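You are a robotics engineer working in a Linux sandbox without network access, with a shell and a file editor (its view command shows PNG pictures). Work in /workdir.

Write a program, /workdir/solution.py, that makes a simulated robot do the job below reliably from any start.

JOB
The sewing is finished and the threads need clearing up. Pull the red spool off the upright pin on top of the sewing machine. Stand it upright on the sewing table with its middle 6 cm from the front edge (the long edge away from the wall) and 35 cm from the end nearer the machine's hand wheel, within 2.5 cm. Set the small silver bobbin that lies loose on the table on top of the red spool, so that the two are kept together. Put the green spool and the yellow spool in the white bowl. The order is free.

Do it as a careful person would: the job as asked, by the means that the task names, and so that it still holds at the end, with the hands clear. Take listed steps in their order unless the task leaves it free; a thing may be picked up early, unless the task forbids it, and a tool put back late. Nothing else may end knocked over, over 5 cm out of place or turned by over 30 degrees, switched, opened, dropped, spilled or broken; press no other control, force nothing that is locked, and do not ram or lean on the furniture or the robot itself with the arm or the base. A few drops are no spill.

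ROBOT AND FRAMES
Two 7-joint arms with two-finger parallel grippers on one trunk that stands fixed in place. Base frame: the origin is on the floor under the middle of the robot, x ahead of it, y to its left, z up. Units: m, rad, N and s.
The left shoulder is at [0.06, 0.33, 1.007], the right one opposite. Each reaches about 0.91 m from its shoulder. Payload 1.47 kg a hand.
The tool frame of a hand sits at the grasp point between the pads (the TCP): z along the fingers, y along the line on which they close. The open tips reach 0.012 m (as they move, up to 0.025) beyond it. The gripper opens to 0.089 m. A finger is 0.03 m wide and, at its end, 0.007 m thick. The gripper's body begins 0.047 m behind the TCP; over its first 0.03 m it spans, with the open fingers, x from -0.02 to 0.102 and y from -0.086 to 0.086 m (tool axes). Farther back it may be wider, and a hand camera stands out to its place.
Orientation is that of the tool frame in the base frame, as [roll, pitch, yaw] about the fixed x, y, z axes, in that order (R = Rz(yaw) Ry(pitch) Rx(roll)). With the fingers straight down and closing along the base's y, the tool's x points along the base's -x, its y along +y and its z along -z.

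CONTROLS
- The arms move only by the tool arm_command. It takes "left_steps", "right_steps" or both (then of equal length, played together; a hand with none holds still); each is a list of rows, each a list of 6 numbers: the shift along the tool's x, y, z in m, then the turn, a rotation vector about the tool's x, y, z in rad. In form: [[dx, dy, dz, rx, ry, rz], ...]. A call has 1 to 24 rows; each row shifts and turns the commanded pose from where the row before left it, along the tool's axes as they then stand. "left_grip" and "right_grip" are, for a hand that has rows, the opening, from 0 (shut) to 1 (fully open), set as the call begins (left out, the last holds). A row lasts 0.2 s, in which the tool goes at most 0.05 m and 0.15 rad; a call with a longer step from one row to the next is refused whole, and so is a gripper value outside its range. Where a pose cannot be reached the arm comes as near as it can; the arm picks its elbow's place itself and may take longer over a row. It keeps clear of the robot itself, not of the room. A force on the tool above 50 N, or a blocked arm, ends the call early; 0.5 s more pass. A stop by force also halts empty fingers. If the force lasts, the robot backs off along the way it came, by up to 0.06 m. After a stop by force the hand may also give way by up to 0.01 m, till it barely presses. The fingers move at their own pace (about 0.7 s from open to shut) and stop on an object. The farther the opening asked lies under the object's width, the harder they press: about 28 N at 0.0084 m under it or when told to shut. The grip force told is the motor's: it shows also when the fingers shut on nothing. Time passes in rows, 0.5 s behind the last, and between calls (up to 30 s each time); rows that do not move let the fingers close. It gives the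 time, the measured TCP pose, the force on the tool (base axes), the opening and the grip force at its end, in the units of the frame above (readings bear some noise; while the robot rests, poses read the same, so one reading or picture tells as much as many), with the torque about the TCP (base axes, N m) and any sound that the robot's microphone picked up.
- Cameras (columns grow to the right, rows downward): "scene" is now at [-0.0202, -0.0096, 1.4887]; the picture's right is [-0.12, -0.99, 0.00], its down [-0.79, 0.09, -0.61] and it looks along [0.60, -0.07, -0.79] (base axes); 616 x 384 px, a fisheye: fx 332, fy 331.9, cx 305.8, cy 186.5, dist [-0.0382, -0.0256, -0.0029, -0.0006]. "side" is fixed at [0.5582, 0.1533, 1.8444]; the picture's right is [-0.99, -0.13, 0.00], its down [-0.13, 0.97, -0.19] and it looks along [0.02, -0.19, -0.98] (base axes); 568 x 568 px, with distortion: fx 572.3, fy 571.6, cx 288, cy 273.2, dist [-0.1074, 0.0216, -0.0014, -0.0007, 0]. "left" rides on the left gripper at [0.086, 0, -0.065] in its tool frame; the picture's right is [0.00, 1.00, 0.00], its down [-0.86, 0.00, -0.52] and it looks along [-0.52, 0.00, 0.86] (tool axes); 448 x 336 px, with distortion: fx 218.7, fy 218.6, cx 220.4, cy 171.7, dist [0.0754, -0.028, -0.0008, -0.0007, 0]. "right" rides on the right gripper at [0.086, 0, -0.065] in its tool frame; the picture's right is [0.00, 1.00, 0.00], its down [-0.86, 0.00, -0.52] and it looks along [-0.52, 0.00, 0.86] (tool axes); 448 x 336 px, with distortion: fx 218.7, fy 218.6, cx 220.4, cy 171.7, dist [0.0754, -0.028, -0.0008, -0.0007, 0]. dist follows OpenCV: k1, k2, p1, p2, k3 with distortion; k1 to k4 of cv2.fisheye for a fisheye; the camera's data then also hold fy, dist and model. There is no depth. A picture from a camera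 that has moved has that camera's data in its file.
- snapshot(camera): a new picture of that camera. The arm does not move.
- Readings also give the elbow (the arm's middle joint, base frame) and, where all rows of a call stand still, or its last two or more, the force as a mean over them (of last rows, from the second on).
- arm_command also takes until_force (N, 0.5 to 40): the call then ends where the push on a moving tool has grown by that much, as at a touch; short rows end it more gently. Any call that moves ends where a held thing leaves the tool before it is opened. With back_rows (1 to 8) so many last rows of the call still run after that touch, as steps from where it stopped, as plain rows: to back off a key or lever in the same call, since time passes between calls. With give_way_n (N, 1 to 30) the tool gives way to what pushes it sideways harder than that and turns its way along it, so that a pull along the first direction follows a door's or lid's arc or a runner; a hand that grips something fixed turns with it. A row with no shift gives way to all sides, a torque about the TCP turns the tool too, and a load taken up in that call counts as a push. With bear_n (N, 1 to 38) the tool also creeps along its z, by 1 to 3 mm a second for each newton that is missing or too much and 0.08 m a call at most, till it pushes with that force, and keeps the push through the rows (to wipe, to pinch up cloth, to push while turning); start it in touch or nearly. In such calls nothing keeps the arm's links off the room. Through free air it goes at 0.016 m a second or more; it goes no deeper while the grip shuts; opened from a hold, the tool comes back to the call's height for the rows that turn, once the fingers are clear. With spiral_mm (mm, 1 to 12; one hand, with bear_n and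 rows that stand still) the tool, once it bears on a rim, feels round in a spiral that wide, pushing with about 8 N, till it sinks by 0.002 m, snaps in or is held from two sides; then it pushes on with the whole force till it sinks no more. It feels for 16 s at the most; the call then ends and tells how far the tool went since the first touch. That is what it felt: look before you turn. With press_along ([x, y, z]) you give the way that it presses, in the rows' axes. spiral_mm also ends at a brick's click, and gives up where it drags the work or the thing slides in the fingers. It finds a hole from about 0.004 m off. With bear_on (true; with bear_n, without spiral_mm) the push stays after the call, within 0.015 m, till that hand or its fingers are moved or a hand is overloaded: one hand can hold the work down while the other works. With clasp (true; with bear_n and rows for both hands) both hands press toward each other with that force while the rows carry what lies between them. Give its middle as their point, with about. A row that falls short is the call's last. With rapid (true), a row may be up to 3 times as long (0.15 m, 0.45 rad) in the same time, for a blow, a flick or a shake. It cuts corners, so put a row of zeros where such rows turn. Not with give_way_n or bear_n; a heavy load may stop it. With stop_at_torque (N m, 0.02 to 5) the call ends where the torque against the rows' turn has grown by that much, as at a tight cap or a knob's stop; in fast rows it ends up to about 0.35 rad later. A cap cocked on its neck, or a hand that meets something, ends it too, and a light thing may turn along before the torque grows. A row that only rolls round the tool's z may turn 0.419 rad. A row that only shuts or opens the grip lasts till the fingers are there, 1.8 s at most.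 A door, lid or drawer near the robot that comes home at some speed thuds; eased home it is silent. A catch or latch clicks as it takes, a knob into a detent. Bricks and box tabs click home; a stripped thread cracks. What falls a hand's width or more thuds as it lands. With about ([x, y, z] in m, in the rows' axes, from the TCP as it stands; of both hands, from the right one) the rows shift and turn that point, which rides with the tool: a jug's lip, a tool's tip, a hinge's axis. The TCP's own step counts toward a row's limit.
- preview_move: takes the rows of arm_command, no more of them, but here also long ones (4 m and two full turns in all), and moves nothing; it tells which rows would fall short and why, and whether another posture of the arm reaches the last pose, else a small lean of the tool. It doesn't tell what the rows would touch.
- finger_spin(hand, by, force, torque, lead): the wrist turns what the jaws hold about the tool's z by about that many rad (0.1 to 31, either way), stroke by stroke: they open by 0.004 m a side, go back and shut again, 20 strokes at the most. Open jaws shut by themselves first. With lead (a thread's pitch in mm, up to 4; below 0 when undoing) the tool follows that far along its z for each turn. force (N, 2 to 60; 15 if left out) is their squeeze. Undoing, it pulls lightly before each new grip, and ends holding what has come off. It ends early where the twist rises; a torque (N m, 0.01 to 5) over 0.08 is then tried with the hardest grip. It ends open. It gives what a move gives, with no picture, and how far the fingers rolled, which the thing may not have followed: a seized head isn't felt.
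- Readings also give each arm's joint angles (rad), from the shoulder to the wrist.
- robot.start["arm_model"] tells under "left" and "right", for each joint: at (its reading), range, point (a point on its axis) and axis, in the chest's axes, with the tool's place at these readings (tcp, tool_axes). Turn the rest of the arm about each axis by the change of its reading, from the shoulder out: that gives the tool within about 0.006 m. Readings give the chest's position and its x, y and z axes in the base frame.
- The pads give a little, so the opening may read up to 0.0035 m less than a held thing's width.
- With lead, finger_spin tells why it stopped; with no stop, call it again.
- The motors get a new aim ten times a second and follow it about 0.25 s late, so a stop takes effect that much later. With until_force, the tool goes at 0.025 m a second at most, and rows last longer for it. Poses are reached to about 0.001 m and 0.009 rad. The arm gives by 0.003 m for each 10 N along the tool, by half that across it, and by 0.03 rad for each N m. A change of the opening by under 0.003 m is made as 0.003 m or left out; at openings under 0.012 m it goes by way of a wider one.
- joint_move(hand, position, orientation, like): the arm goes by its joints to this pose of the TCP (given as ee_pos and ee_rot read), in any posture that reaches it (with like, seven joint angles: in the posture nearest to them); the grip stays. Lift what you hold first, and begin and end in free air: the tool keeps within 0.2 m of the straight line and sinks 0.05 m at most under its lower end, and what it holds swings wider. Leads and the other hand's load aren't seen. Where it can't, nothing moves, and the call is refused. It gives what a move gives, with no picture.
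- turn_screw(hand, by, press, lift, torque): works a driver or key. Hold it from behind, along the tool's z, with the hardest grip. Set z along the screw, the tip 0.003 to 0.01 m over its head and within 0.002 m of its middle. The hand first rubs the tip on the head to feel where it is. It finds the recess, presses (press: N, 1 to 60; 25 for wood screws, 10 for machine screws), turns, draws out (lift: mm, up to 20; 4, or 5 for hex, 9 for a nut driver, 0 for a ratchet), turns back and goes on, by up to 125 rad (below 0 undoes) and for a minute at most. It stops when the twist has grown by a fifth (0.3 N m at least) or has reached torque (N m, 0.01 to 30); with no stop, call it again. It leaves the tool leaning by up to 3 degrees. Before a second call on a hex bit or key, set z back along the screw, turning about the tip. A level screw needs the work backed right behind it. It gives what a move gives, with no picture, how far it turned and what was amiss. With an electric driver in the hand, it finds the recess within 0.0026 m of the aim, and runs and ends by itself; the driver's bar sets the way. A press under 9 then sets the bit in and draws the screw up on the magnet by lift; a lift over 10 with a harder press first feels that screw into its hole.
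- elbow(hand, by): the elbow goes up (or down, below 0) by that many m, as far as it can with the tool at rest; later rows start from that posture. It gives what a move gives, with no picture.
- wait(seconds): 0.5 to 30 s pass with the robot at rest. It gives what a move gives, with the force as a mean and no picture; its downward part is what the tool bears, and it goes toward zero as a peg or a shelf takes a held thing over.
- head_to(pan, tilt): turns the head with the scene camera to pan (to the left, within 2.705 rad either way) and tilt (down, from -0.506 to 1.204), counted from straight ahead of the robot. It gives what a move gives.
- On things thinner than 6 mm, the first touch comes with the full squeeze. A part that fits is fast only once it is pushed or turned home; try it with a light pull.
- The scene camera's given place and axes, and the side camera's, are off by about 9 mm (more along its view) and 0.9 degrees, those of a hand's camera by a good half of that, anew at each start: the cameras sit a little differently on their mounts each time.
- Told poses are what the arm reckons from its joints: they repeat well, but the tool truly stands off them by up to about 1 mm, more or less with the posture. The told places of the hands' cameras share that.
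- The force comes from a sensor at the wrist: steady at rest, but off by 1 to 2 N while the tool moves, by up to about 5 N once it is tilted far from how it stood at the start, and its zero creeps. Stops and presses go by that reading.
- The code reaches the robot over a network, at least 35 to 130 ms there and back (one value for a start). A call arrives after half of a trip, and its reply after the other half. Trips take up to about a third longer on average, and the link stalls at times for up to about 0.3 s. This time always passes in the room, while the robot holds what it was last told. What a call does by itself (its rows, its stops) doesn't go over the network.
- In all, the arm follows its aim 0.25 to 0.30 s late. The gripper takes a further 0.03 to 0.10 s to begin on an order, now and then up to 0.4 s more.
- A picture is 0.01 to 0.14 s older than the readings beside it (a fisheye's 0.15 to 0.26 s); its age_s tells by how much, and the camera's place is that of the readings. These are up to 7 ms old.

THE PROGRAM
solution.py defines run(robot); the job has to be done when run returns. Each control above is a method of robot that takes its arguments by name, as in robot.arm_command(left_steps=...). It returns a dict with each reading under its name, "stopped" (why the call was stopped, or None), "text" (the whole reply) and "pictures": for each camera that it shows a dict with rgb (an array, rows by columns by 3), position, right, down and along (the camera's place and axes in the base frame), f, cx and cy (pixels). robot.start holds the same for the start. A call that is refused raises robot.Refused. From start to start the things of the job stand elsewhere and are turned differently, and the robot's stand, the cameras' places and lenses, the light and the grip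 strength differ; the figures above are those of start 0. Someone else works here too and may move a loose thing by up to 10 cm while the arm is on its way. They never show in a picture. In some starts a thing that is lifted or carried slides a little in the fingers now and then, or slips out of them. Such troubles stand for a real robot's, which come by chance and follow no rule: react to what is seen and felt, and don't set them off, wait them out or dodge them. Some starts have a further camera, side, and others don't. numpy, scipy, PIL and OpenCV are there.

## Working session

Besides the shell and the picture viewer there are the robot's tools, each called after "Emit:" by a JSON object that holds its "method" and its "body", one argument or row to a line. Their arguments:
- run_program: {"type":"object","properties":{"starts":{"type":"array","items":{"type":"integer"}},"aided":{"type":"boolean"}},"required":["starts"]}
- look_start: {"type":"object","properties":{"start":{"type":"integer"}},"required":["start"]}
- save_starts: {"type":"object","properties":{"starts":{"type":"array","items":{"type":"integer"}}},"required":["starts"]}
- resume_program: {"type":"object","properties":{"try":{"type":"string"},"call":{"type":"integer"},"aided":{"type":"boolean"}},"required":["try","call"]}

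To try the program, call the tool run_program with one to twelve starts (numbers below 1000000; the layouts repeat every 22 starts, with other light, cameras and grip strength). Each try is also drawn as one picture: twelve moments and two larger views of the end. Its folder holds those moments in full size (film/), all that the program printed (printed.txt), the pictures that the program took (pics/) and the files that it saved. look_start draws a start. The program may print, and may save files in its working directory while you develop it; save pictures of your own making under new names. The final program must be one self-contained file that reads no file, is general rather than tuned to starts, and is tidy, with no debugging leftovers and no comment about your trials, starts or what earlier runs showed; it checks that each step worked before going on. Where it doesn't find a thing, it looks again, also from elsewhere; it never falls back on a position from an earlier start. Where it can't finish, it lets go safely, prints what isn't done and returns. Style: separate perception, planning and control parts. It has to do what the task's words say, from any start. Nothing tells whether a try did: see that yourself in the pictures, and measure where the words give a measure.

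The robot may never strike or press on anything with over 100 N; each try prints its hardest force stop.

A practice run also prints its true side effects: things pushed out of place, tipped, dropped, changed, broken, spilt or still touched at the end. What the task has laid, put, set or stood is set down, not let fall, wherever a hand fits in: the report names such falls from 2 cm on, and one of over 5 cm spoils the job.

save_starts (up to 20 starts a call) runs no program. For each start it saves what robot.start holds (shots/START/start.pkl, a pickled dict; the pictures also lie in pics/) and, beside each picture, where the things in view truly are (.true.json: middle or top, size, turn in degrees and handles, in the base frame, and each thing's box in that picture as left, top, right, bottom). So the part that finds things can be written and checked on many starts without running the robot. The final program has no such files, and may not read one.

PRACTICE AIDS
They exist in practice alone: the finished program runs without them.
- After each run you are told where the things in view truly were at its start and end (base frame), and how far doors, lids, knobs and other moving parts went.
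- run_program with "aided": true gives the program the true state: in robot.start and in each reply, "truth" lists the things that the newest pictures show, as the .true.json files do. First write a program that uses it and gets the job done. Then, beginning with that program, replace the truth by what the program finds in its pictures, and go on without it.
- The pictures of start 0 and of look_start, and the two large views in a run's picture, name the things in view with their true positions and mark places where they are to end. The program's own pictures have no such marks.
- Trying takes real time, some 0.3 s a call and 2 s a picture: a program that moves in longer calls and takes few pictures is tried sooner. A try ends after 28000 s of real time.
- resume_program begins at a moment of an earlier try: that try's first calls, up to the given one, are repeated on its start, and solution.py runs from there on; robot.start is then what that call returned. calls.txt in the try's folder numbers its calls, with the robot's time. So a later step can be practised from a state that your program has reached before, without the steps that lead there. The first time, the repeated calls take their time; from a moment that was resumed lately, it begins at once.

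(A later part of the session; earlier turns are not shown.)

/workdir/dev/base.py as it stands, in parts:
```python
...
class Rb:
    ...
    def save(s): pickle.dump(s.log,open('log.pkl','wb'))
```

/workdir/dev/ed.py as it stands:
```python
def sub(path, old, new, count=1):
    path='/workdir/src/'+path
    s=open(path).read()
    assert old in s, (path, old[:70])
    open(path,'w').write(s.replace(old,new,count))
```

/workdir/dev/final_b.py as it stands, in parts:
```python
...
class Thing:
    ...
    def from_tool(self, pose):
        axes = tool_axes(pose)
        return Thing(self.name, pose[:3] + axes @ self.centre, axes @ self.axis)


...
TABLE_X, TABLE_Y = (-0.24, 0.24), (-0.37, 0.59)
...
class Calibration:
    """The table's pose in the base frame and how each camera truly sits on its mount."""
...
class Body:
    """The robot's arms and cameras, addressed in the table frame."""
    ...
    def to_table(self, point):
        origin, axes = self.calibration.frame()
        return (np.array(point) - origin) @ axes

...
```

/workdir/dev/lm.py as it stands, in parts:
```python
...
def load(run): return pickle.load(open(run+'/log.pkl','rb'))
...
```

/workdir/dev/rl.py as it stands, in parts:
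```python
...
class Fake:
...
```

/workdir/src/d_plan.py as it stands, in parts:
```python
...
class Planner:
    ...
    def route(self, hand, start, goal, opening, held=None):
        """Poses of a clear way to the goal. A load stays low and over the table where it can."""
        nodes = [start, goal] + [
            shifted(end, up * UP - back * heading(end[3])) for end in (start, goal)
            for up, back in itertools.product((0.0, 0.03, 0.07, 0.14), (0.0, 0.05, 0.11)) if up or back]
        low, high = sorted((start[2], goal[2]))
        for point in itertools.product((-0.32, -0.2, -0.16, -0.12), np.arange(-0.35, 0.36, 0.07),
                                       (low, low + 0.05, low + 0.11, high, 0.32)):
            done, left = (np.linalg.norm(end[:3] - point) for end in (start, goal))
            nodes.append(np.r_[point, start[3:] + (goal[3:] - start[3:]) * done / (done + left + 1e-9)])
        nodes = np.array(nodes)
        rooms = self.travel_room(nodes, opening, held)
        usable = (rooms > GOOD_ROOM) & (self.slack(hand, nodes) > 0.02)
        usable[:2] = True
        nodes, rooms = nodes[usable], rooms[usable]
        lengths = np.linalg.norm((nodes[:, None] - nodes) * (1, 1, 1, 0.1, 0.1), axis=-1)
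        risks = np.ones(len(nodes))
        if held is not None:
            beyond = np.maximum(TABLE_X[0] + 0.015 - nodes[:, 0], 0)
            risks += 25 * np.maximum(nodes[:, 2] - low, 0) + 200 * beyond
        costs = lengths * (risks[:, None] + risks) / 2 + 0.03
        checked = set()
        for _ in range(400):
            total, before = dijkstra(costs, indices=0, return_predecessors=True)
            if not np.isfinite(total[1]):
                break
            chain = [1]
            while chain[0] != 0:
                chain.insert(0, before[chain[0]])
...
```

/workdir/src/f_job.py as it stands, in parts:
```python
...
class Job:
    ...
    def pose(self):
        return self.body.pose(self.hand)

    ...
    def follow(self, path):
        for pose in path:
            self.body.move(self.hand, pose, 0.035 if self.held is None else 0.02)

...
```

```bash
cd /workdir && cat src/e_ctrl.py; cat dev/wrap.py; cat build.sh; cat dev/ed.py
```

```text
# ======================================================================================
# Control
# ======================================================================================

FULL_OPENING = 0.0887
MOST_ROWS = 24
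TOUCH = 3.0  # N


@dataclass(frozen=True)
class Posture:
    """A pose of the right hand in the base frame, which the left hand mirrors, and joints to suit."""
    pose: tuple
    joints: tuple

    def tool(self, hand):
        pose = np.multiply(self.pose, 1 if hand == "right" else (1, -1, 1, -1, 1))
        return pose[:3], tool_axes(pose)


# Both leave the head's view of the table free. A tucked arm is also out of the other arm's way.
READY = Posture((0.66, -0.42, 1.02, -0.14, 0.26), (-0.17, 0.24, 0.03, 1.67, 0.0, 0.97, 0.0))
TUCKED = Posture((0.44, -0.41, 1.10, 0.0, 0.52), (-0.2, -0.7, 0.0, 2.45, 0.15, 0.95, -0.25))


class Body:
    """The robot's arms and cameras, addressed in the table frame."""

    def __init__(self, robot, calibration):
        self.robot, self.calibration, self.readings = robot, calibration, robot.start

    def call(self, name, **arguments):
        try:
            reply = getattr(self.robot, name)(**arguments)
        except self.robot.Refused as refusal:
            raise Trouble(f"{name} was refused: {refusal}") from refusal
        if "left_ee_pos" in reply:
            self.readings = reply
        return reply

    def to_table(self, point):
        origin, axes = self.calibration.frame()
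        return (np.array(point) - origin) @ axes

    def shoulders(self):
        chest = np.array(self.readings["chest position"])
        return {hand: self.to_table(chest + self.robot.start["arm_model"][hand]["point"][0])
                for hand in HANDS}

    def tool(self, hand):
        """Position and axes of the tool in the base frame."""
        return (np.array(self.readings[f"{hand}_ee_pos"]),
                Rotation.from_euler("xyz", self.readings[f"{hand}_ee_rot"]).as_matrix())

    def as_pose(self, hand, position, axes):
        position, axes = self.to_table(position), self.calibration.frame()[1].T @ axes
        out = position - self.shoulders()[hand]
        bearing = math.atan2(out[1], out[0])
        azimuth = bearing + wrap(math.atan2(axes[0, 1], -axes[1, 1]) - bearing)
        return np.r_[position, azimuth, math.atan2(axes[:, 2] @ heading(azimuth), -axes[2, 2])]

    def pose(self, hand):
        return self.as_pose(hand, *self.tool(hand))

    def opening(self, hand):
        return self.readings[f"{hand}_gripper_width"]

    def rows(self, hand, poses):
        """Steps in the tool's own axes that lead from where it is through the poses."""
        origin, frame = self.calibration.frame()
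        position, axes = self.tool(hand)
        rows = []
        for pose in poses:
            new_position, new_axes = origin + frame @ pose[:3], frame @ tool_axes(pose)
            turn = Rotation.from_matrix(axes.T @ new_axes).as_rotvec()
            rows.append([float(value) for value in (*((new_position - position) @ axes), *turn)])
            position, axes = new_position, new_axes
        return rows

    def can_follow(self, hand, poses):
        reply = self.call("preview_move", **{f"{hand}_steps": self.rows(hand, poses)})
        return "fall short" not in reply["text"]

    def reaches(self, hand, path):
        """Whether the arm can follow a path from its present posture, judged in coarse steps."""
        corners = [self.pose(hand), *path]
        for coarseness in (1, 2, 4, 8):
            poses = [pose for ends in zip(corners, corners[1:])
                     for pose in between(*ends, 0.05 * coarseness, 0.2 * coarseness)[1:]]
            if len(poses) <= MOST_ROWS:
                break
        return self.can_follow(hand, poses[:MOST_ROWS])

    def move(self, hand, target, step=0.035, touch=None):
        """Go straight to a pose. With touch (N), stop at a contact and tell whether there was one."""
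        options = {} if touch is None else {"until_force": touch}
        start = self.pose(hand)
        poses = between(start, target, step, min(0.11, 5 * step))[1:]
        for first in range(0, len(poses), MOST_ROWS):
            part = poses[first:first + MOST_ROWS]
            if np.abs(target - start).max() > 0.035 and not self.can_follow(hand, part):
                raise Trouble(f"the {hand} arm cannot reach that far")
            stopped = self.call("arm_command", **{f"{hand}_steps": self.rows(hand, part)}, **options)["stopped"]
            if stopped and "left the tool" in stopped:
                raise Trouble(f"the load slipped out of the {hand} hand")
            if stopped and touch is None:
                raise Trouble(f"the {hand} hand {stopped}")
            if stopped:
                return True
        error = self.pose(hand) - target
        if np.linalg.norm(error[:3]) > 0.006 or np.abs(error[3:]).max() > 0.05:
            raise Trouble(f"the {hand} hand fell short of its pose")
        return False

    def settle(self, hand, target):
        """Go to a pose close by, to within a millimetre."""
        for _ in range(2):
            if np.abs((self.pose(hand) - target) * (1, 1, 1, 0.05, 0.05)).max() > 0.001:
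                self.move(hand, target, step=0.01)

    def feel_down(self, hand, pose, depth):
        """Lower the hand through a pose until it touches; gives the height over the pose, or None."""
        height = math.inf
        for _ in range(4):
            near = shifted(pose, 0.022 * UP)
            early = self.pose(hand)[2] > near[2] + 0.005 and self.move(hand, near, step=0.004, touch=TOUCH)
            if not early and not self.move(hand, shifted(pose, -depth * UP), step=0.0015, touch=TOUCH):
                return None
            # A stop that comes early may be the sensor's noise, so it has to come twice.
            before, height = height, self.pose(hand)[2] - pose[2]
            if height < 0.003 or before - height < 0.002:
                break
        return height

    def set_opening(self, hand, opening):
        grip = min(opening / FULL_OPENING, 1.0)
        self.call("arm_command", **{f"{hand}_steps": [[0.0] * 6], f"{hand}_grip": grip})

    def grips(self, hand, width):
        """Shut the jaws; tells whether they stopped at the width that was expected."""
        self.set_opening(hand, 0.0)
        return -0.0035 < self.opening(hand) - width < 0.006

    def has_load(self, hand):
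        return self.opening(hand) > 0.008

    def is_in(self, hand, posture):
        return (np.abs(np.subtract(self.readings[f"{hand}_joint angles"], posture.joints)).max() < 0.45
                and np.linalg.norm(self.tool(hand)[0] - posture.tool(hand)[0]) < 0.02)

    def is_wound(self, hand):
        """Whether the arm would swing wide on its way to a posture."""
        joints = self.readings[f"{hand}_joint angles"]
        return abs(joints[0]) > 1.8 or abs(joints[4]) > 1.5

    def take(self, hand, posture):
        if not self.is_in(hand, posture):
            position, axes = posture.tool(hand)
            reply = self.call("joint_move", hand=hand, position=position.tolist(), like=list(posture.joints),
                              orientation=Rotation.from_matrix(axes).as_euler("xyz").tolist())
            if reply["stopped"]:
                raise Trouble(f"the {hand} arm was stopped: {reply['stopped']}")

    def view(self, camera):
        picture = self.call("snapshot", camera=camera)["pictures"][camera]
        fingers = []
        if camera in HANDS:
            position, axes = self.tool(camera)
            fingers = [position + outline @ axes.T for outline in finger_outlines(self.opening(camera))]
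        return View(camera, picture, self.calibration, fingers)




# ---- development wrapper ----
import time, pickle
_run = run
class Rec:
    def __init__(s, r):
        s.r = r; s.start = r.start; s.Refused = r.Refused; s.job = None; s.truth=None
        s.log = [('start', '', {}, dict(r.start, pictures={}))]; s.out = open('trace.txt', 'w'); s.t=0; s.fmax=0
    def say(s, *a):
        print('%6.1f' % s.t, *a, file=s.out, flush=True)
    def __getattr__(s, n):
        def f(**k):
            import sys
            fr = sys._getframe(); tags = []
            while fr:
                if isinstance(fr.f_locals.get('self'), Job) and fr.f_code.co_name != 'w': tags.append(fr.f_code.co_name)
                fr = fr.f_back
            tag = '/'.join(t for t in tags[::-1] if t not in ('work', 'do_a_step'))
            o = HOOK(s, n, k, tag) or getattr(s.r, n)(**k)
            j = s.job
            st = dict(held=j.held and (j.held.name, j.held.centre, j.held.axis), table=j.calibration.table.copy(), mounts=j.calibration.mounts.copy(),
                      things={m: (t.centre.copy(), t.axis.copy()) for m, t in j.scene.things.items()})
            s.log.append((n, tag, k, dict(o, state=st, pictures=o.get('pictures', {}) if n == 'snapshot' else {})))
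            s.t = o.get('time', s.t)
            if n == 'snapshot': s.truth = o.get('truth'); s.tag = tag
            if n == 'preview_move' and 'short' in o['text']: s.say('   preview', tag, o['text'][:150])
            if o.get('stopped') and ('as was asked' not in o['stopped'] or 'pick' in tag): s.say('   STOP', tag, o['stopped'][:120])
            if n == 'arm_command':
                for h in HANDS:
                    F = np.linalg.norm(o[h + '_contact_force'])
                    if F > 7: s.say('   force', tag, o[h + '_contact_force'])
            return o
        return f
def HOOK(s, n, k, tag): return None
def run(robot):
    np.set_printoptions(precision=3, suppress=True, linewidth=200)
    rec = Rec(robot)
    def after(cls, name, fn):
        old = getattr(cls, name)
        def w(self, *a, **k):
            t = time.process_time()
            r = old(self, *a, **k); fn(self, r, time.process_time() - t, *a, **k); return r
        setattr(cls, name, w)
    after(Job, '__init__', lambda self, r, t, *a: setattr(rec, 'job', self))
    last = {}
    def upd(self, seen, t, view, held=None):
        line = []
        for n in NAMES:
            th = self.things.get(n)
            if th is None:
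                if n in last: line.append(n + ':FORGOT'); del last[n]
                continue
            txt = ''
            if n not in last or displacement(th, last[n]) > 0.004: txt += '%s%s' % (th.centre, '' if th.axis[2] > .9 else th.axis)
            last[n] = th
            if rec.truth and n in seen and 'survey' not in rec.tag:
                kind = {'bowl': 'batter bowl', 'bobbin': 'bobbin'}.get(n, 'thread spool')
                c = [rec.job.body.to_table(x['centre']) - th.centre for x in rec.truth if x['name'] == kind]
                if c:
                    e = min(c, key=lambda v: np.linalg.norm(v[:2])); txt += '(%d,%d)' % (round(e[0] * 1e3), round(e[1] * 1e3))
            if n in seen or txt: line.append(n[:3] + txt)
        rec.say(view.camera, rec.tag, ' '.join(line), 'cpu %.1f' % t)
    after(Scene, 'update', upd)
    after(Job, 'choose_grasp', lambda self, g, t, n, *a: rec.say('GRASP', n, g and (g.hand, g.pose[:3], np.degrees(g.pose[3:]).round(), round(g.cost, 2)), 'cpu %.1f' % t))
    after(Job, 'choose_placement', lambda self, p, t, *a: rec.say('PLACE', p.pose[:3], np.degrees(p.pose[3:]).round(), round(p.cost, 2), 'held', self.held.centre, 'cpu %.1f' % t))
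    after(Body, 'feel_down', lambda self, r, t, *a: rec.say('DOWN', r and round(r, 4)))
    after(Body, 'grips', lambda self, r, t, h, k: r or rec.say('NOGRIP', self.opening(h)))
    after(Job, 'recover', lambda self, r, t: rec.say('RECOVERED'))
    after(Job, 'route', lambda self, r, t, g: (r is None or len(r) > 1 or t > 1) and rec.say('  route', r and [q[:3] for q in r], 'cpu %.1f' % t))
    try:
        _run(rec)
    finally:
        rec.say('END table', rec.job.calibration.table)
        pickle.dump(rec.log, open('log.pkl', 'wb'))
#!/bin/sh
cd /workdir
cat src/a_head.py src/b_model.py src/c_percept.py src/d_plan.py src/e_ctrl.py src/f_job.py "$@" > solution.py
python3 -c "import ast;ast.parse(open('solution.py').read())" && wc -l solution.py
def sub(path, old, new, count=1):
    path='/workdir/src/'+path
    s=open(path).read()
    assert old in s, (path, old[:70])
    open(path,'w').write(s.replace(old,new,count))
```

```bash
cd /workdir && sed -n 60,90p runs/032_start2242/calls.txt; python3 - <<'E'
from PIL import Image
import json
d='runs/032_start2242/pics/'
n=['079_right','083_right','098_right','102_scene']
ims=[Image.open(d+x+'.png') for x in n]
W=sum(i.width for i in ims[:2]);o=Image.new('RGB',(1100,730))
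o.paste(ims[0],(0,0));o.paste(ims[1],(450,0));o.paste(ims[2],(0,340));o.paste(ims[3],(450,340));o.save('/tmp/a.png')
for x in n: print(x,json.load(open(d+x+'.json')).get('position'))
E
cat dev/an.py | head -60; cat dev/rl.py | head -40; cat dev/drop.py | head -40; grep -n "TABLE_X\|^SPOOL\|^BOBBIN\|HEIGHT\|^PLATE\|RED_SPOT =" src/b_model.py
```

```text
60 81.0 s joint_move
61 81.2 s snapshot
62 83.7 s preview_move
63 84.8 s arm_command
64 84.9 s preview_move
65 85.1 s preview_move
66 87.1 s arm_command
67 87.4 s snapshot
68 88.5 s arm_command
69 88.7 s preview_move
70 91.9 s arm_command
71 92.1 s snapshot
72 93.5 s arm_command
73 94.7 s arm_command
74 95.0 s preview_move
75 95.4 s preview_move
76 95.6 s preview_move
77 98.6 s arm_command
78 98.7 s preview_move
79 101.2 s arm_command
80 102.5 s arm_command
81 102.6 s preview_move
82 105.3 s arm_command
83 105.5 s snapshot
84 105.8 s preview_move
85 106.0 s preview_move
86 109.7 s arm_command
87 109.8 s snapshot
88 110.2 s preview_move
89 110.5 s preview_move
90 113.6 s arm_command
079_right [0.7152, -0.2596, 0.9607]
083_right [0.7403, -0.2546, 0.9067]
098_right [0.597, 0.0841, 0.9741]
102_scene [-0.0154, -0.0001, 1.4942]
import sys,re,glob
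for d in sorted(glob.glob('/workdir/runs/'+sys.argv[1]+'*')):
    print('==',d[14:])
    for l in open(d+'/trace.txt'):
        big=any(max(abs(int(a)),abs(int(b)))>int(sys.argv[2] if len(sys.argv)>2 else 4) for a,b in re.findall(r'\((-?\d+),(-?\d+)\)',l)) and 'find_table' not in l
        dn=re.search(r'DOWN (\S+)',l)
        forgot='FORGOT' in l and 'place/look' not in l
        if big or forgot or re.search('STOP|force|preview|NOGRIP|FORCED|RECOV|None|left',l) or (dn and abs(float(dn[1]))>0.003): print(l.rstrip().replace('array','').replace('np.float64','')[:200])
"""replay helper: load new-style logs"""
import pickle,glob,sys,os
src=''.join(open('/workdir/src/'+f).read() for f in('a_head.py','b_model.py','c_percept.py','d_plan.py','e_ctrl.py','f_job.py'))
open('/workdir/dev/_sol.py','w').write(src); sys.path.insert(0,'/workdir/dev')
from _sol import *
from PIL import Image
np.set_printoptions(precision=3,suppress=True,linewidth=200)
class Fake:
    def __init__(s,start): s.start=start; s.Refused=KeyError
    def snapshot(s,camera): return s.o
def snaps(run,final=True):
    L=pickle.load(open(f'/workdir/runs/{run}/log.pkl','rb')); fk=Fake(L[0][3])
    for i,(n,tag,k,o) in enumerate(L):
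        if n!='snapshot':
            if 'left_ee_pos' in o: last=o
            continue
        st=o['state']; cal=Calibration(); cs=L[-1][3]['state'] if final else st
        cal.table,cal.mounts=cs['table'],cs['mounts']
        b=Body(fk,cal); b.readings=last; fk.o=o; v=b.view(k['camera'])
        sc=Scene()
        for m,(c,a) in st['things'].items(): sc.expect(Bowl(c) if m=='bowl' else Thing(m,c,a))
        held=st['held'] and k['camera'] in HANDS and Thing(*st['held']).from_tool(b.pose(k['camera'])) or None
        T=[(t['name'],b.to_table(t['centre']),t.get('tilt')) for t in o.get('truth',[]) if t['name'] in('bobbin','thread spool','batter bowl')]
        yield dict(i=i,t=o.get('time',last['time']),tag=tag,view=v,scene=sc,held=held,truth=T,body=b,rgb=o['pictures'][k['camera']]['rgb'])
def mont(ims,cols=3,out='/workdir/dev/m.png',scale=1):
    ims=[np.asarray(i).astype(np.uint8) for i in ims]
    if scale!=1: ims=[cv2.resize(i,None,fx=scale,fy=scale,interpolation=cv2.INTER_CUBIC) for i in ims]
    h=max(i.shape[0] for i in ims); w=max(i.shape[1] for i in ims); rows=-(-len(ims)//cols)
    M=np.zeros((rows*h,cols*w,3),np.uint8)
    for k,i in enumerate(ims): M[k//cols*h:k//cols*h+i.shape[0],k%cols*w:k%cols*w+i.shape[1]]=i
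    Image.fromarray(M).save(out)
def at(run,t): return min(snaps(run),key=lambda s:abs(s['t']-t))
def crop(s,p,r=30,k=5):
    c=s['view'].project(np.array(p))[0].round().astype(int); im=np.pad(np.asarray(s['rgb']),((r,r),(r,r),(0,0)))
    c=np.clip(c,0,np.array(s['rgb'].shape[1::-1])-1)
    return cv2.resize(im[c[1]:c[1]+2*r,c[0]:c[0]+2*r],None,fx=k,fy=k,interpolation=cv2.INTER_CUBIC)

def HOOK(s, n, k, tag, S={}):
    j = s.job
    if 'rng' not in S:
        S['rng'] = rng = np.random.default_rng(int(np.asarray(s.start['pictures']['scene']['rgb']).sum()))
        S['due'] = {'red': int(rng.integers(3, 24)), 'bobbin': int(rng.integers(2, 14))}
    if n != 'arm_command' or j.held is None or 'follow' not in tag or j.held.name not in S['due']: return None
    key = j.hand + '_steps'; rows = k[key]; name = j.held.name
    if S['due'][name] > len(rows): S['due'][name] -= len(rows); return None
    m = S['due'].pop(name)
    s.r.arm_command(**{key: rows[:m]})
    s.r.arm_command(**{key: [[0.0] * 6] * 2, j.hand + '_grip': (j.held.width + 0.008) / 0.0887})
    o = s.r.arm_command(**{key: [[0.0] * 6], j.hand + '_grip': 0.0})
    s.say('FORCED DROP', name, j.body.to_table(o[j.hand + '_ee_pos']))
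    return dict(o, stopped='the held thing left the tool')
49:    RADIUS, HEIGHT, FLOOR, WALL = 0.067, 0.068, 0.019, 0.004
56:        self.rim = circle(self.centre + self.HEIGHT * UP, UP, self.RADIUS, 40)
58:                                  ((self.RADIUS, self.HEIGHT), (0.06, 0.04), (0.032, 0.0))])
75:        return np.linalg.norm((point - self.centre)[:2]) < 0.055 and point[2] < self.HEIGHT
89:SPOOL = Kind(radius=0.015, half=0.0235, cap=0.0045, width=0.0272, tip_height=0.019, tilt=0.6, slide=0.028)
90:BOBBIN = Kind(radius=0.0105, half=0.006, cap=0.0, width=0.0207, tip_height=0.002, tilt=0.75, slide=0.01)
91:SPOOLS = ("green", "yellow", "red")
146:USUAL_TABLE_HEIGHT = 0.76
147:TABLE_X, TABLE_Y = (-0.24, 0.24), (-0.37, 0.59)
148:PLATE_X, PLATE_Y, PLATE_TOP = (-0.09, 0.09), (-0.13, 0.26), 0.004
150:RED_SPOT = np.array([TABLE_X[0] + 0.06, TABLE_Y[0] + 0.35, 0.0])
152:TABLE = Box(TABLE_X, TABLE_Y, (-0.3, 0.0))
153:PLATE = Box(np.add(PLATE_X, (-0.001, 0.001)), np.add(PLATE_Y, (-0.001, 0.001)), (-0.1, PLATE_TOP))
```

View /tmp/a.png

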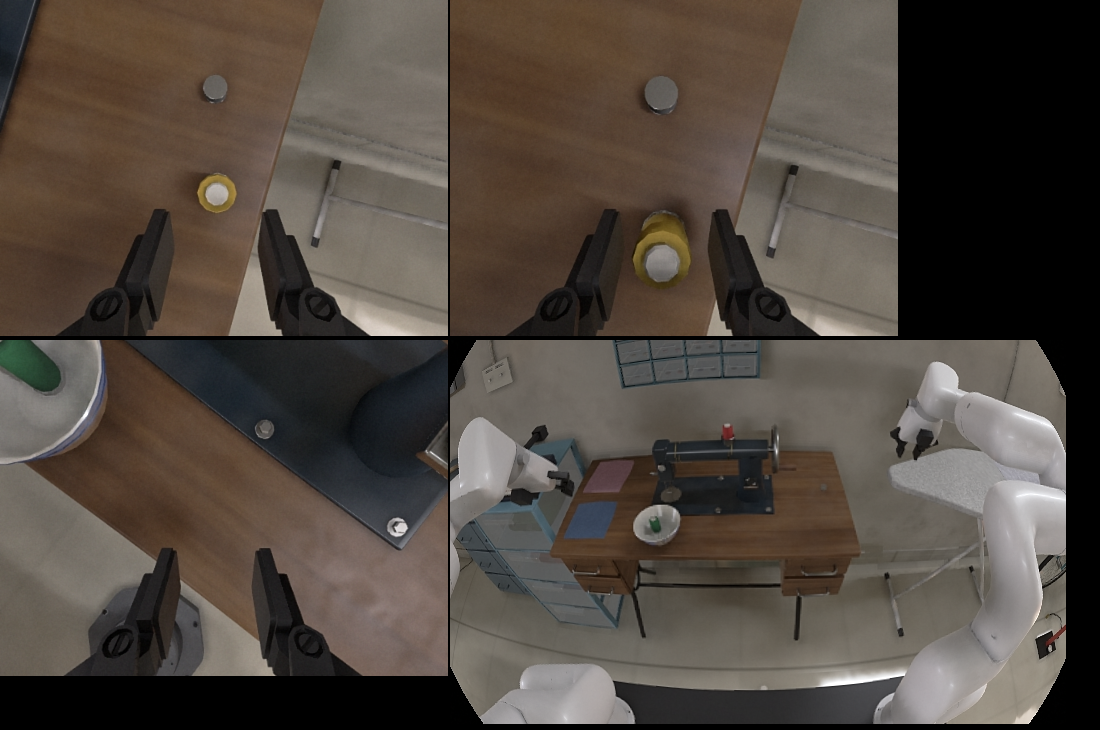

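```bash
cd /workdir && cat > dev/slips.py <<'E'
import sys,glob,pickle,os
sys.path.insert(0,'/workdir/dev')
from rl import *
for d in sorted(glob.glob('/workdir/runs/*/trace.txt')):
    if len(sys.argv)>1 and not any(os.path.basename(os.path.dirname(d)).startswith(a) for a in sys.argv[1:]): continue
    t=open(d).read()
    if 'left the tool' not in t or 'FORCED' in t: continue
    run=d.split('/')[-2]
    try: L=pickle.load(open(f'/workdir/runs/{run}/log.pkl','rb'))
    except Exception as e: continue
    if len(L[1])!=4 or 'state' not in L[1][3]: continue
    cal=Calibration(); cal.table,cal.mounts=L[-1][3]['state']['table'],L[-1][3]['state']['mounts']
    b=Body(Fake(L[0][3]),cal)
    t0=None
    for i,(n,tag,k,o) in enumerate(L[1:],1):
        st=o['state']
        if st['held'] and t0 is None: t0=o.get('time')
        if not st['held']: t0=None
        if o.get('stopped') and 'left the tool' in o['stopped']:
            hand='left' if 'left_steps' in k else 'right'
            b.readings=o; p=b.pose(hand)
            if not st['held']: continue
            th=Thing(*st['held']).from_tool(p)
            rows=np.array(k[hand+'_steps']); v=np.linalg.norm(rows[0,:3])/0.2
            end=None
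            for n2,tag2,k2,o2 in L[i+1:]:
                if n2=='snapshot' and k2['camera']=='scene' and 'truth' in o2:
                    kind='bobbin' if th.name=='bobbin' else 'thread spool'
                    c=[b.to_table(x['centre']) for x in o2['truth'] if x['name']==kind]
                    if c: end=min(c,key=lambda e:np.linalg.norm((e-th.centre)[:2]))
                    break
            print(run,th.name,tag[-18:],'at',th.centre[:2],'bottom %.3f v %.2f'%(th.bottom,v),'az/tilt',np.degrees(p[3:]).round(),'end',end)
E
python3 dev/slips.py 2>&1 | cut -c1-200 | tail -60
```

```text
008_start1004 bobbin place/go/follow at [-0.17  -0.166] bottom 0.014 v 0.10 az/tilt [34. 56.] end [-0.127 -0.202  0.006]
008_start1006 yellow place/go/follow at [-0.176 -0.111] bottom 0.013 v 0.10 az/tilt [28. 32.] end [-0.154 -0.155  0.013]
008_start1008 green place/go/follow at [-0.201  0.044] bottom 0.063 v 0.10 az/tilt [38. 48.] end [-0.199 -0.001  0.023]
017_start1020 green place/go/follow at [-0.112 -0.136] bottom 0.015 v 0.10 az/tilt [25. 56.] end [-0.13  -0.157  0.013]
017_start1022 yellow place/go/follow at [-0.115 -0.207] bottom 0.017 v 0.10 az/tilt [18. 40.] end [-0.077 -0.209  0.016]
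017_start1023 yellow place/go/follow at [-0.18  -0.084] bottom 0.019 v 0.10 az/tilt [22. 32.] end [-0.164 -0.113  0.013]
018_start1035 yellow place/go/follow at [-0.183  0.02 ] bottom 0.015 v 0.10 az/tilt [23. 39.] end [-0.203 -0.02   0.014]
019_start1022 bobbin place/go/follow at [-0.195 -0.066] bottom 0.069 v 0.08 az/tilt [33. 40.] end [-0.185 -0.061  0.008]
019_start1035 yellow place/go/follow at [-0.155 -0.209] bottom 0.017 v 0.10 az/tilt [16. 32.] end [-0.118 -0.214  0.014]
019_start1042 bobbin place/go/follow at [-0.197 -0.133] bottom 0.023 v 0.09 az/tilt [28. 40.] end [-0.195 -0.138  0.004]
023_start2214 bobbin place/go/follow at [-0.101 -0.264] bottom 0.018 v 0.10 az/tilt [23. 64.] end [-0.087 -0.271  0.009]
026_start1103 yellow st/place/go/follow at [-0.15  -0.139] bottom 0.015 v 0.09 az/tilt [24. 48.] end [-0.109 -0.125  0.014]
026_start1115 bobbin de/place/go/follow at [-0.121 -0.208] bottom 0.019 v 0.08 az/tilt [16. 32.] end [-0.118 -0.2    0.007]
```

```bash
cd /workdir && sed -n 84,260p src/b_model.py; ls runs | cut -c1-3 | uniq -c | tr '\n' ' '
```

```text
    tip_height: float  # of the finger tips over its foot when it is gripped upright
    tilt: float        # of the fingers that suits it best
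    slide: float       # how far it can slide down between the pads and still be held


SPOOL = Kind(radius=0.015, half=0.0235, cap=0.0045, width=0.0272, tip_height=0.019, tilt=0.6, slide=0.028)
BOBBIN = Kind(radius=0.0105, half=0.006, cap=0.0, width=0.0207, tip_height=0.002, tilt=0.75, slide=0.01)
SPOOLS = ("green", "yellow", "red")


@dataclass
class Thing:
    name: str
    centre: np.ndarray
    axis: np.ndarray = field(default_factory=UP.copy)  # from its foot to its top

    @property
    def kind(self):
        return SPOOL if self.name in SPOOLS else BOBBIN

    @property
    def upright(self):
        return (self.axis[2] if self.kind is SPOOL else abs(self.axis[2])) > 0.9

    @property
    def bottom(self):
        level = math.hypot(*self.axis[:2])
        return self.centre[2] - self.kind.half * abs(self.axis[2]) - self.kind.radius * level

    @property
    def width(self):
        """Between the jaws, for a thing in the tool frame."""
        return 2 * self.kind.half if abs(self.axis[1]) > 0.9 else self.kind.width

    def at(self, along):
        return self.centre + along * self.axis

    def solid(self, margin=0.0):
        half = self.kind.half + margin
        return Cylinder(self.at(-half), self.at(half + self.kind.cap), self.kind.radius + margin)

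    def in_tool(self, pose):
        axes = tool_axes(pose)
        return Thing(self.name, (self.centre - pose[:3]) @ axes, self.axis @ axes)

    def gripped(self, pose):
        """The thing in the tool frame, once the jaws have centred it and turned it square."""
        held = self.in_tool(pose)
        axis = held.axis * ((0, 1, 0) if abs(held.axis[1]) > 0.9 else (1, 0, 1))
        return Thing(self.name, held.centre * (1, 0, 1), axis / np.linalg.norm(axis))

    def from_tool(self, pose):
        axes = tool_axes(pose)
        return Thing(self.name, pose[:3] + axes @ self.centre, axes @ self.axis)


def displacement(thing, other):
    """How far apart two poses of a thing are."""
    turn = np.linalg.norm(thing.axis - other.axis if thing.name == "red" else np.cross(thing.axis, other.axis))
    return np.linalg.norm(thing.centre - other.centre) + SPOOL.radius * turn


USUAL_TABLE_HEIGHT = 0.76
TABLE_X, TABLE_Y = (-0.24, 0.24), (-0.37, 0.59)
PLATE_X, PLATE_Y, PLATE_TOP = (-0.09, 0.09), (-0.13, 0.26), 0.004
PIN_SEAT = 0.208  # height of a spool's foot on the pin
RED_SPOT = np.array([TABLE_X[0] + 0.06, TABLE_Y[0] + 0.35, 0.0])

TABLE = Box(TABLE_X, TABLE_Y, (-0.3, 0.0))
PLATE = Box(np.add(PLATE_X, (-0.001, 0.001)), np.add(PLATE_Y, (-0.001, 0.001)), (-0.1, PLATE_TOP))
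BOLTS = [Cylinder((x, y, 0.0), (x, y, 0.008), 0.009)
         for x in (-0.075, 0.075) for y in (-0.1125, 0.04)]
MACHINE = [
    Cylinder((0, -0.06, 0), (0, -0.06, 0.16), 0.033),          # pillar
    Box((-0.071, -0.02), (-0.079, -0.039), (0.084, 0.104)),    # bobbin winder
    Cylinder((0, -0.11, 0.175), (0, 0.18, 0.175), 0.028),      # arm
    Box((-0.045, 0.035), (0.165, 0.255), (0.0, 0.21)),         # head, needle and lever
    Cylinder((0, -0.137, 0.175), (0, -0.115, 0.175), 0.076),   # hand wheel
    Cylinder((0, -0.195, 0.11), (0, -0.13, 0.11), 0.011),      # crank
    Cylinder((0, 0, 0.19), (0, 0, 0.221), 0.021),              # seat of the pin
]
ROOM = [
    Box((0.24, 0.6), (-2, 2), (-1, 2)),                        # wall
    Box((0.07, 0.3), (-0.1, 0.33), (0.34, 0.7)),               # cabinet over the machine
    Box((-0.16, 0.03), (-0.6, -0.46), (0.1, 0.16)),            # nose of the ironing board
    Box((-0.28, 0.2), (-1.5, -0.56), (-1, 0.16)),              # ironing board
    Box((-0.3, 0.3), (0.6, 1.5), (-1, 0.22)),                  # shelf beside the table
]


def within(point, xs, ys, margin=0.0):
    return (xs[0] - margin <= point[0] <= xs[1] + margin
            and ys[0] - margin <= point[1] <= ys[1] + margin)


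def ground_height(point):
    return PLATE_TOP if within(point, PLATE_X, PLATE_Y) else 0.0


def stands_on_table(spool):
    return spool is not None and spool.upright and spool.bottom < 0.01


def tool_axes(poses):
    """The tool's axes, as columns, for one pose or an array of them."""
    poses = np.asarray(poses, float)
    ca, sa, ct, st = (f(poses[..., i]) for i in (3, 4) for f in (np.cos, np.sin))
    x = np.stack([ca * ct, sa * ct, st], -1)
    y = np.stack([sa, -ca, np.zeros_like(ca)], -1)
    z = np.stack([ca * st, sa * st, -ct], -1)
    return np.stack([x, y, z], -1)


def shifted(pose, shift):
    return pose + np.r_[shift, 0.0, 0.0]


FINGER_HALF_WIDTH = 0.015
CAMERA_IN_TOOL = np.array([0.086, 0.0, -0.065])
WRIST_BACK, WRIST_OFFSET = 0.247, 0.076


def finger_tip(opening):
    """How far the tips reach beyond the TCP; the linkage pushes them out as they close."""
    return math.sqrt(0.055 ** 2 - (opening / 2 - 0.009) ** 2) - 0.0303


def finger_outlines(opening):
    """Corners of the fingers' tips and roots in the tool frame."""
    tip, half = finger_tip(opening), FINGER_HALF_WIDTH
    return [Box((-half, half), (side * opening / 2, side * (opening / 2 + thick)), zs).outline
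            for side in (-1, 1)
            for thick, zs in ((0.007, (tip - 0.02, tip)), (0.012, (tip - 0.04, tip - 0.016)),
                              (0.036, (tip - 0.075, tip - 0.04)))]


def hand_spheres(opening):
    """Spheres (x, y, z, radius) in the tool frame that cover the hand and any wrist posture."""
    tip, gap = finger_tip(opening), opening / 2
    link = np.linspace((gap + 0.003, tip - 0.043), (0.043 + 0.36 * opening, -0.045 - 0.2 * opening), 4)
    spheres = []
    for side in (-1, 1):
        for x in np.linspace(-FINGER_HALF_WIDTH, FINGER_HALF_WIDTH, 4):
            spheres += [(x, side * (gap + out), tip - back, 0.0) for out, back in
                        ((0, 0), (0.007, 0), (0, 0.01), (0.012, 0.011), (0, 0.02), (0.0145, 0.02),
                         (0, 0.03), (0.0145, 0.03))]
        spheres += [(x, side * y, z, 0.012) for x in (-0.005, 0.005) for y, z in link]
        spheres += [(0, side * y, -0.068, radius) for y, radius in ((0.01, 0.023), (0.03, 0.023), (0.05, 0.018))]
    spheres += [(*CAMERA_IN_TOOL, 0.023), (0.065, 0, -0.09, 0.012)]
    spheres += [(0, 0, z, 0.042) for z in (-0.165, -0.19, -0.215)]
    for offset, back, radius, count in ((0.046, 0.091, 0.01, 18), (0.03, 0.112, 0.026, 9), (0.03, 0.135, 0.026, 9),
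                                        (0.035, 0.22, 0.045, 8), (WRIST_OFFSET, WRIST_BACK, 0.047, 10)):
        spheres += [(*point, radius) for point in circle(-back * UP, UP, offset, count)]
    return np.array(spheres)


def held_points(held):
    """Points on a held thing, as spheres of no radius in the tool frame."""
    rings = [circle(held.at(share * held.kind.half), held.axis, held.kind.radius, 10)
             for share in (-1, 0, 1)]
    return np.pad(np.vstack(rings), ((0, 0), (0, 1)))


      1 003       1 004       2 005       8 006       2 007       8 008       1 009       1 010       6 011       6 012       5 013       1 014       1 015       1 016      11 017      11 018       8 019      11 020      11 021       2 022       1 023       1 024       1 025       6 026       3 027       1 028       5 029       4 030      11 031      11 032 
```

```bash
cd /workdir && cp -r src dev/src_b && python3 - <<'E'
import sys; sys.path.insert(0,'dev')
from ed import sub
sub('d_plan.py','"""Poses of a clear way to the goal. A load stays low and over the table where it can."""','"""Poses of a clear way to the goal. A load stays low and well in from the table\'s edge where it can."""')
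sub('d_plan.py','itertools.product((-0.32, -0.2, -0.16, -0.12), np.arange','itertools.product((-0.32, -0.2, -0.165, -0.14, -0.12), np.arange')
sub('d_plan.py','''            beyond = np.maximum(TABLE_X[0] + 0.015 - nodes[:, 0], 0)
            risks += 25 * np.maximum(nodes[:, 2] - low, 0) + 200 * beyond
''','''            inside = nodes[:, 0] - TABLE_X[0]
            risks += 25 * np.maximum(nodes[:, 2] - low, 0)
            risks += 30 * np.maximum(0.10 - inside, 0) + 200 * np.maximum(0.015 - inside, 0)
''')
sub('f_job.py','0.035 if self.held is None else 0.02)','0.035 if self.held is None else 0.011)')
E
grep -n "min(0.11, 5 \* step)" src/e_ctrl.py; ./build.sh dev/wrap.py
```

```text
98:        poses = between(start, target, step, min(0.11, 5 * step))[1:]
1942 solution.py
```

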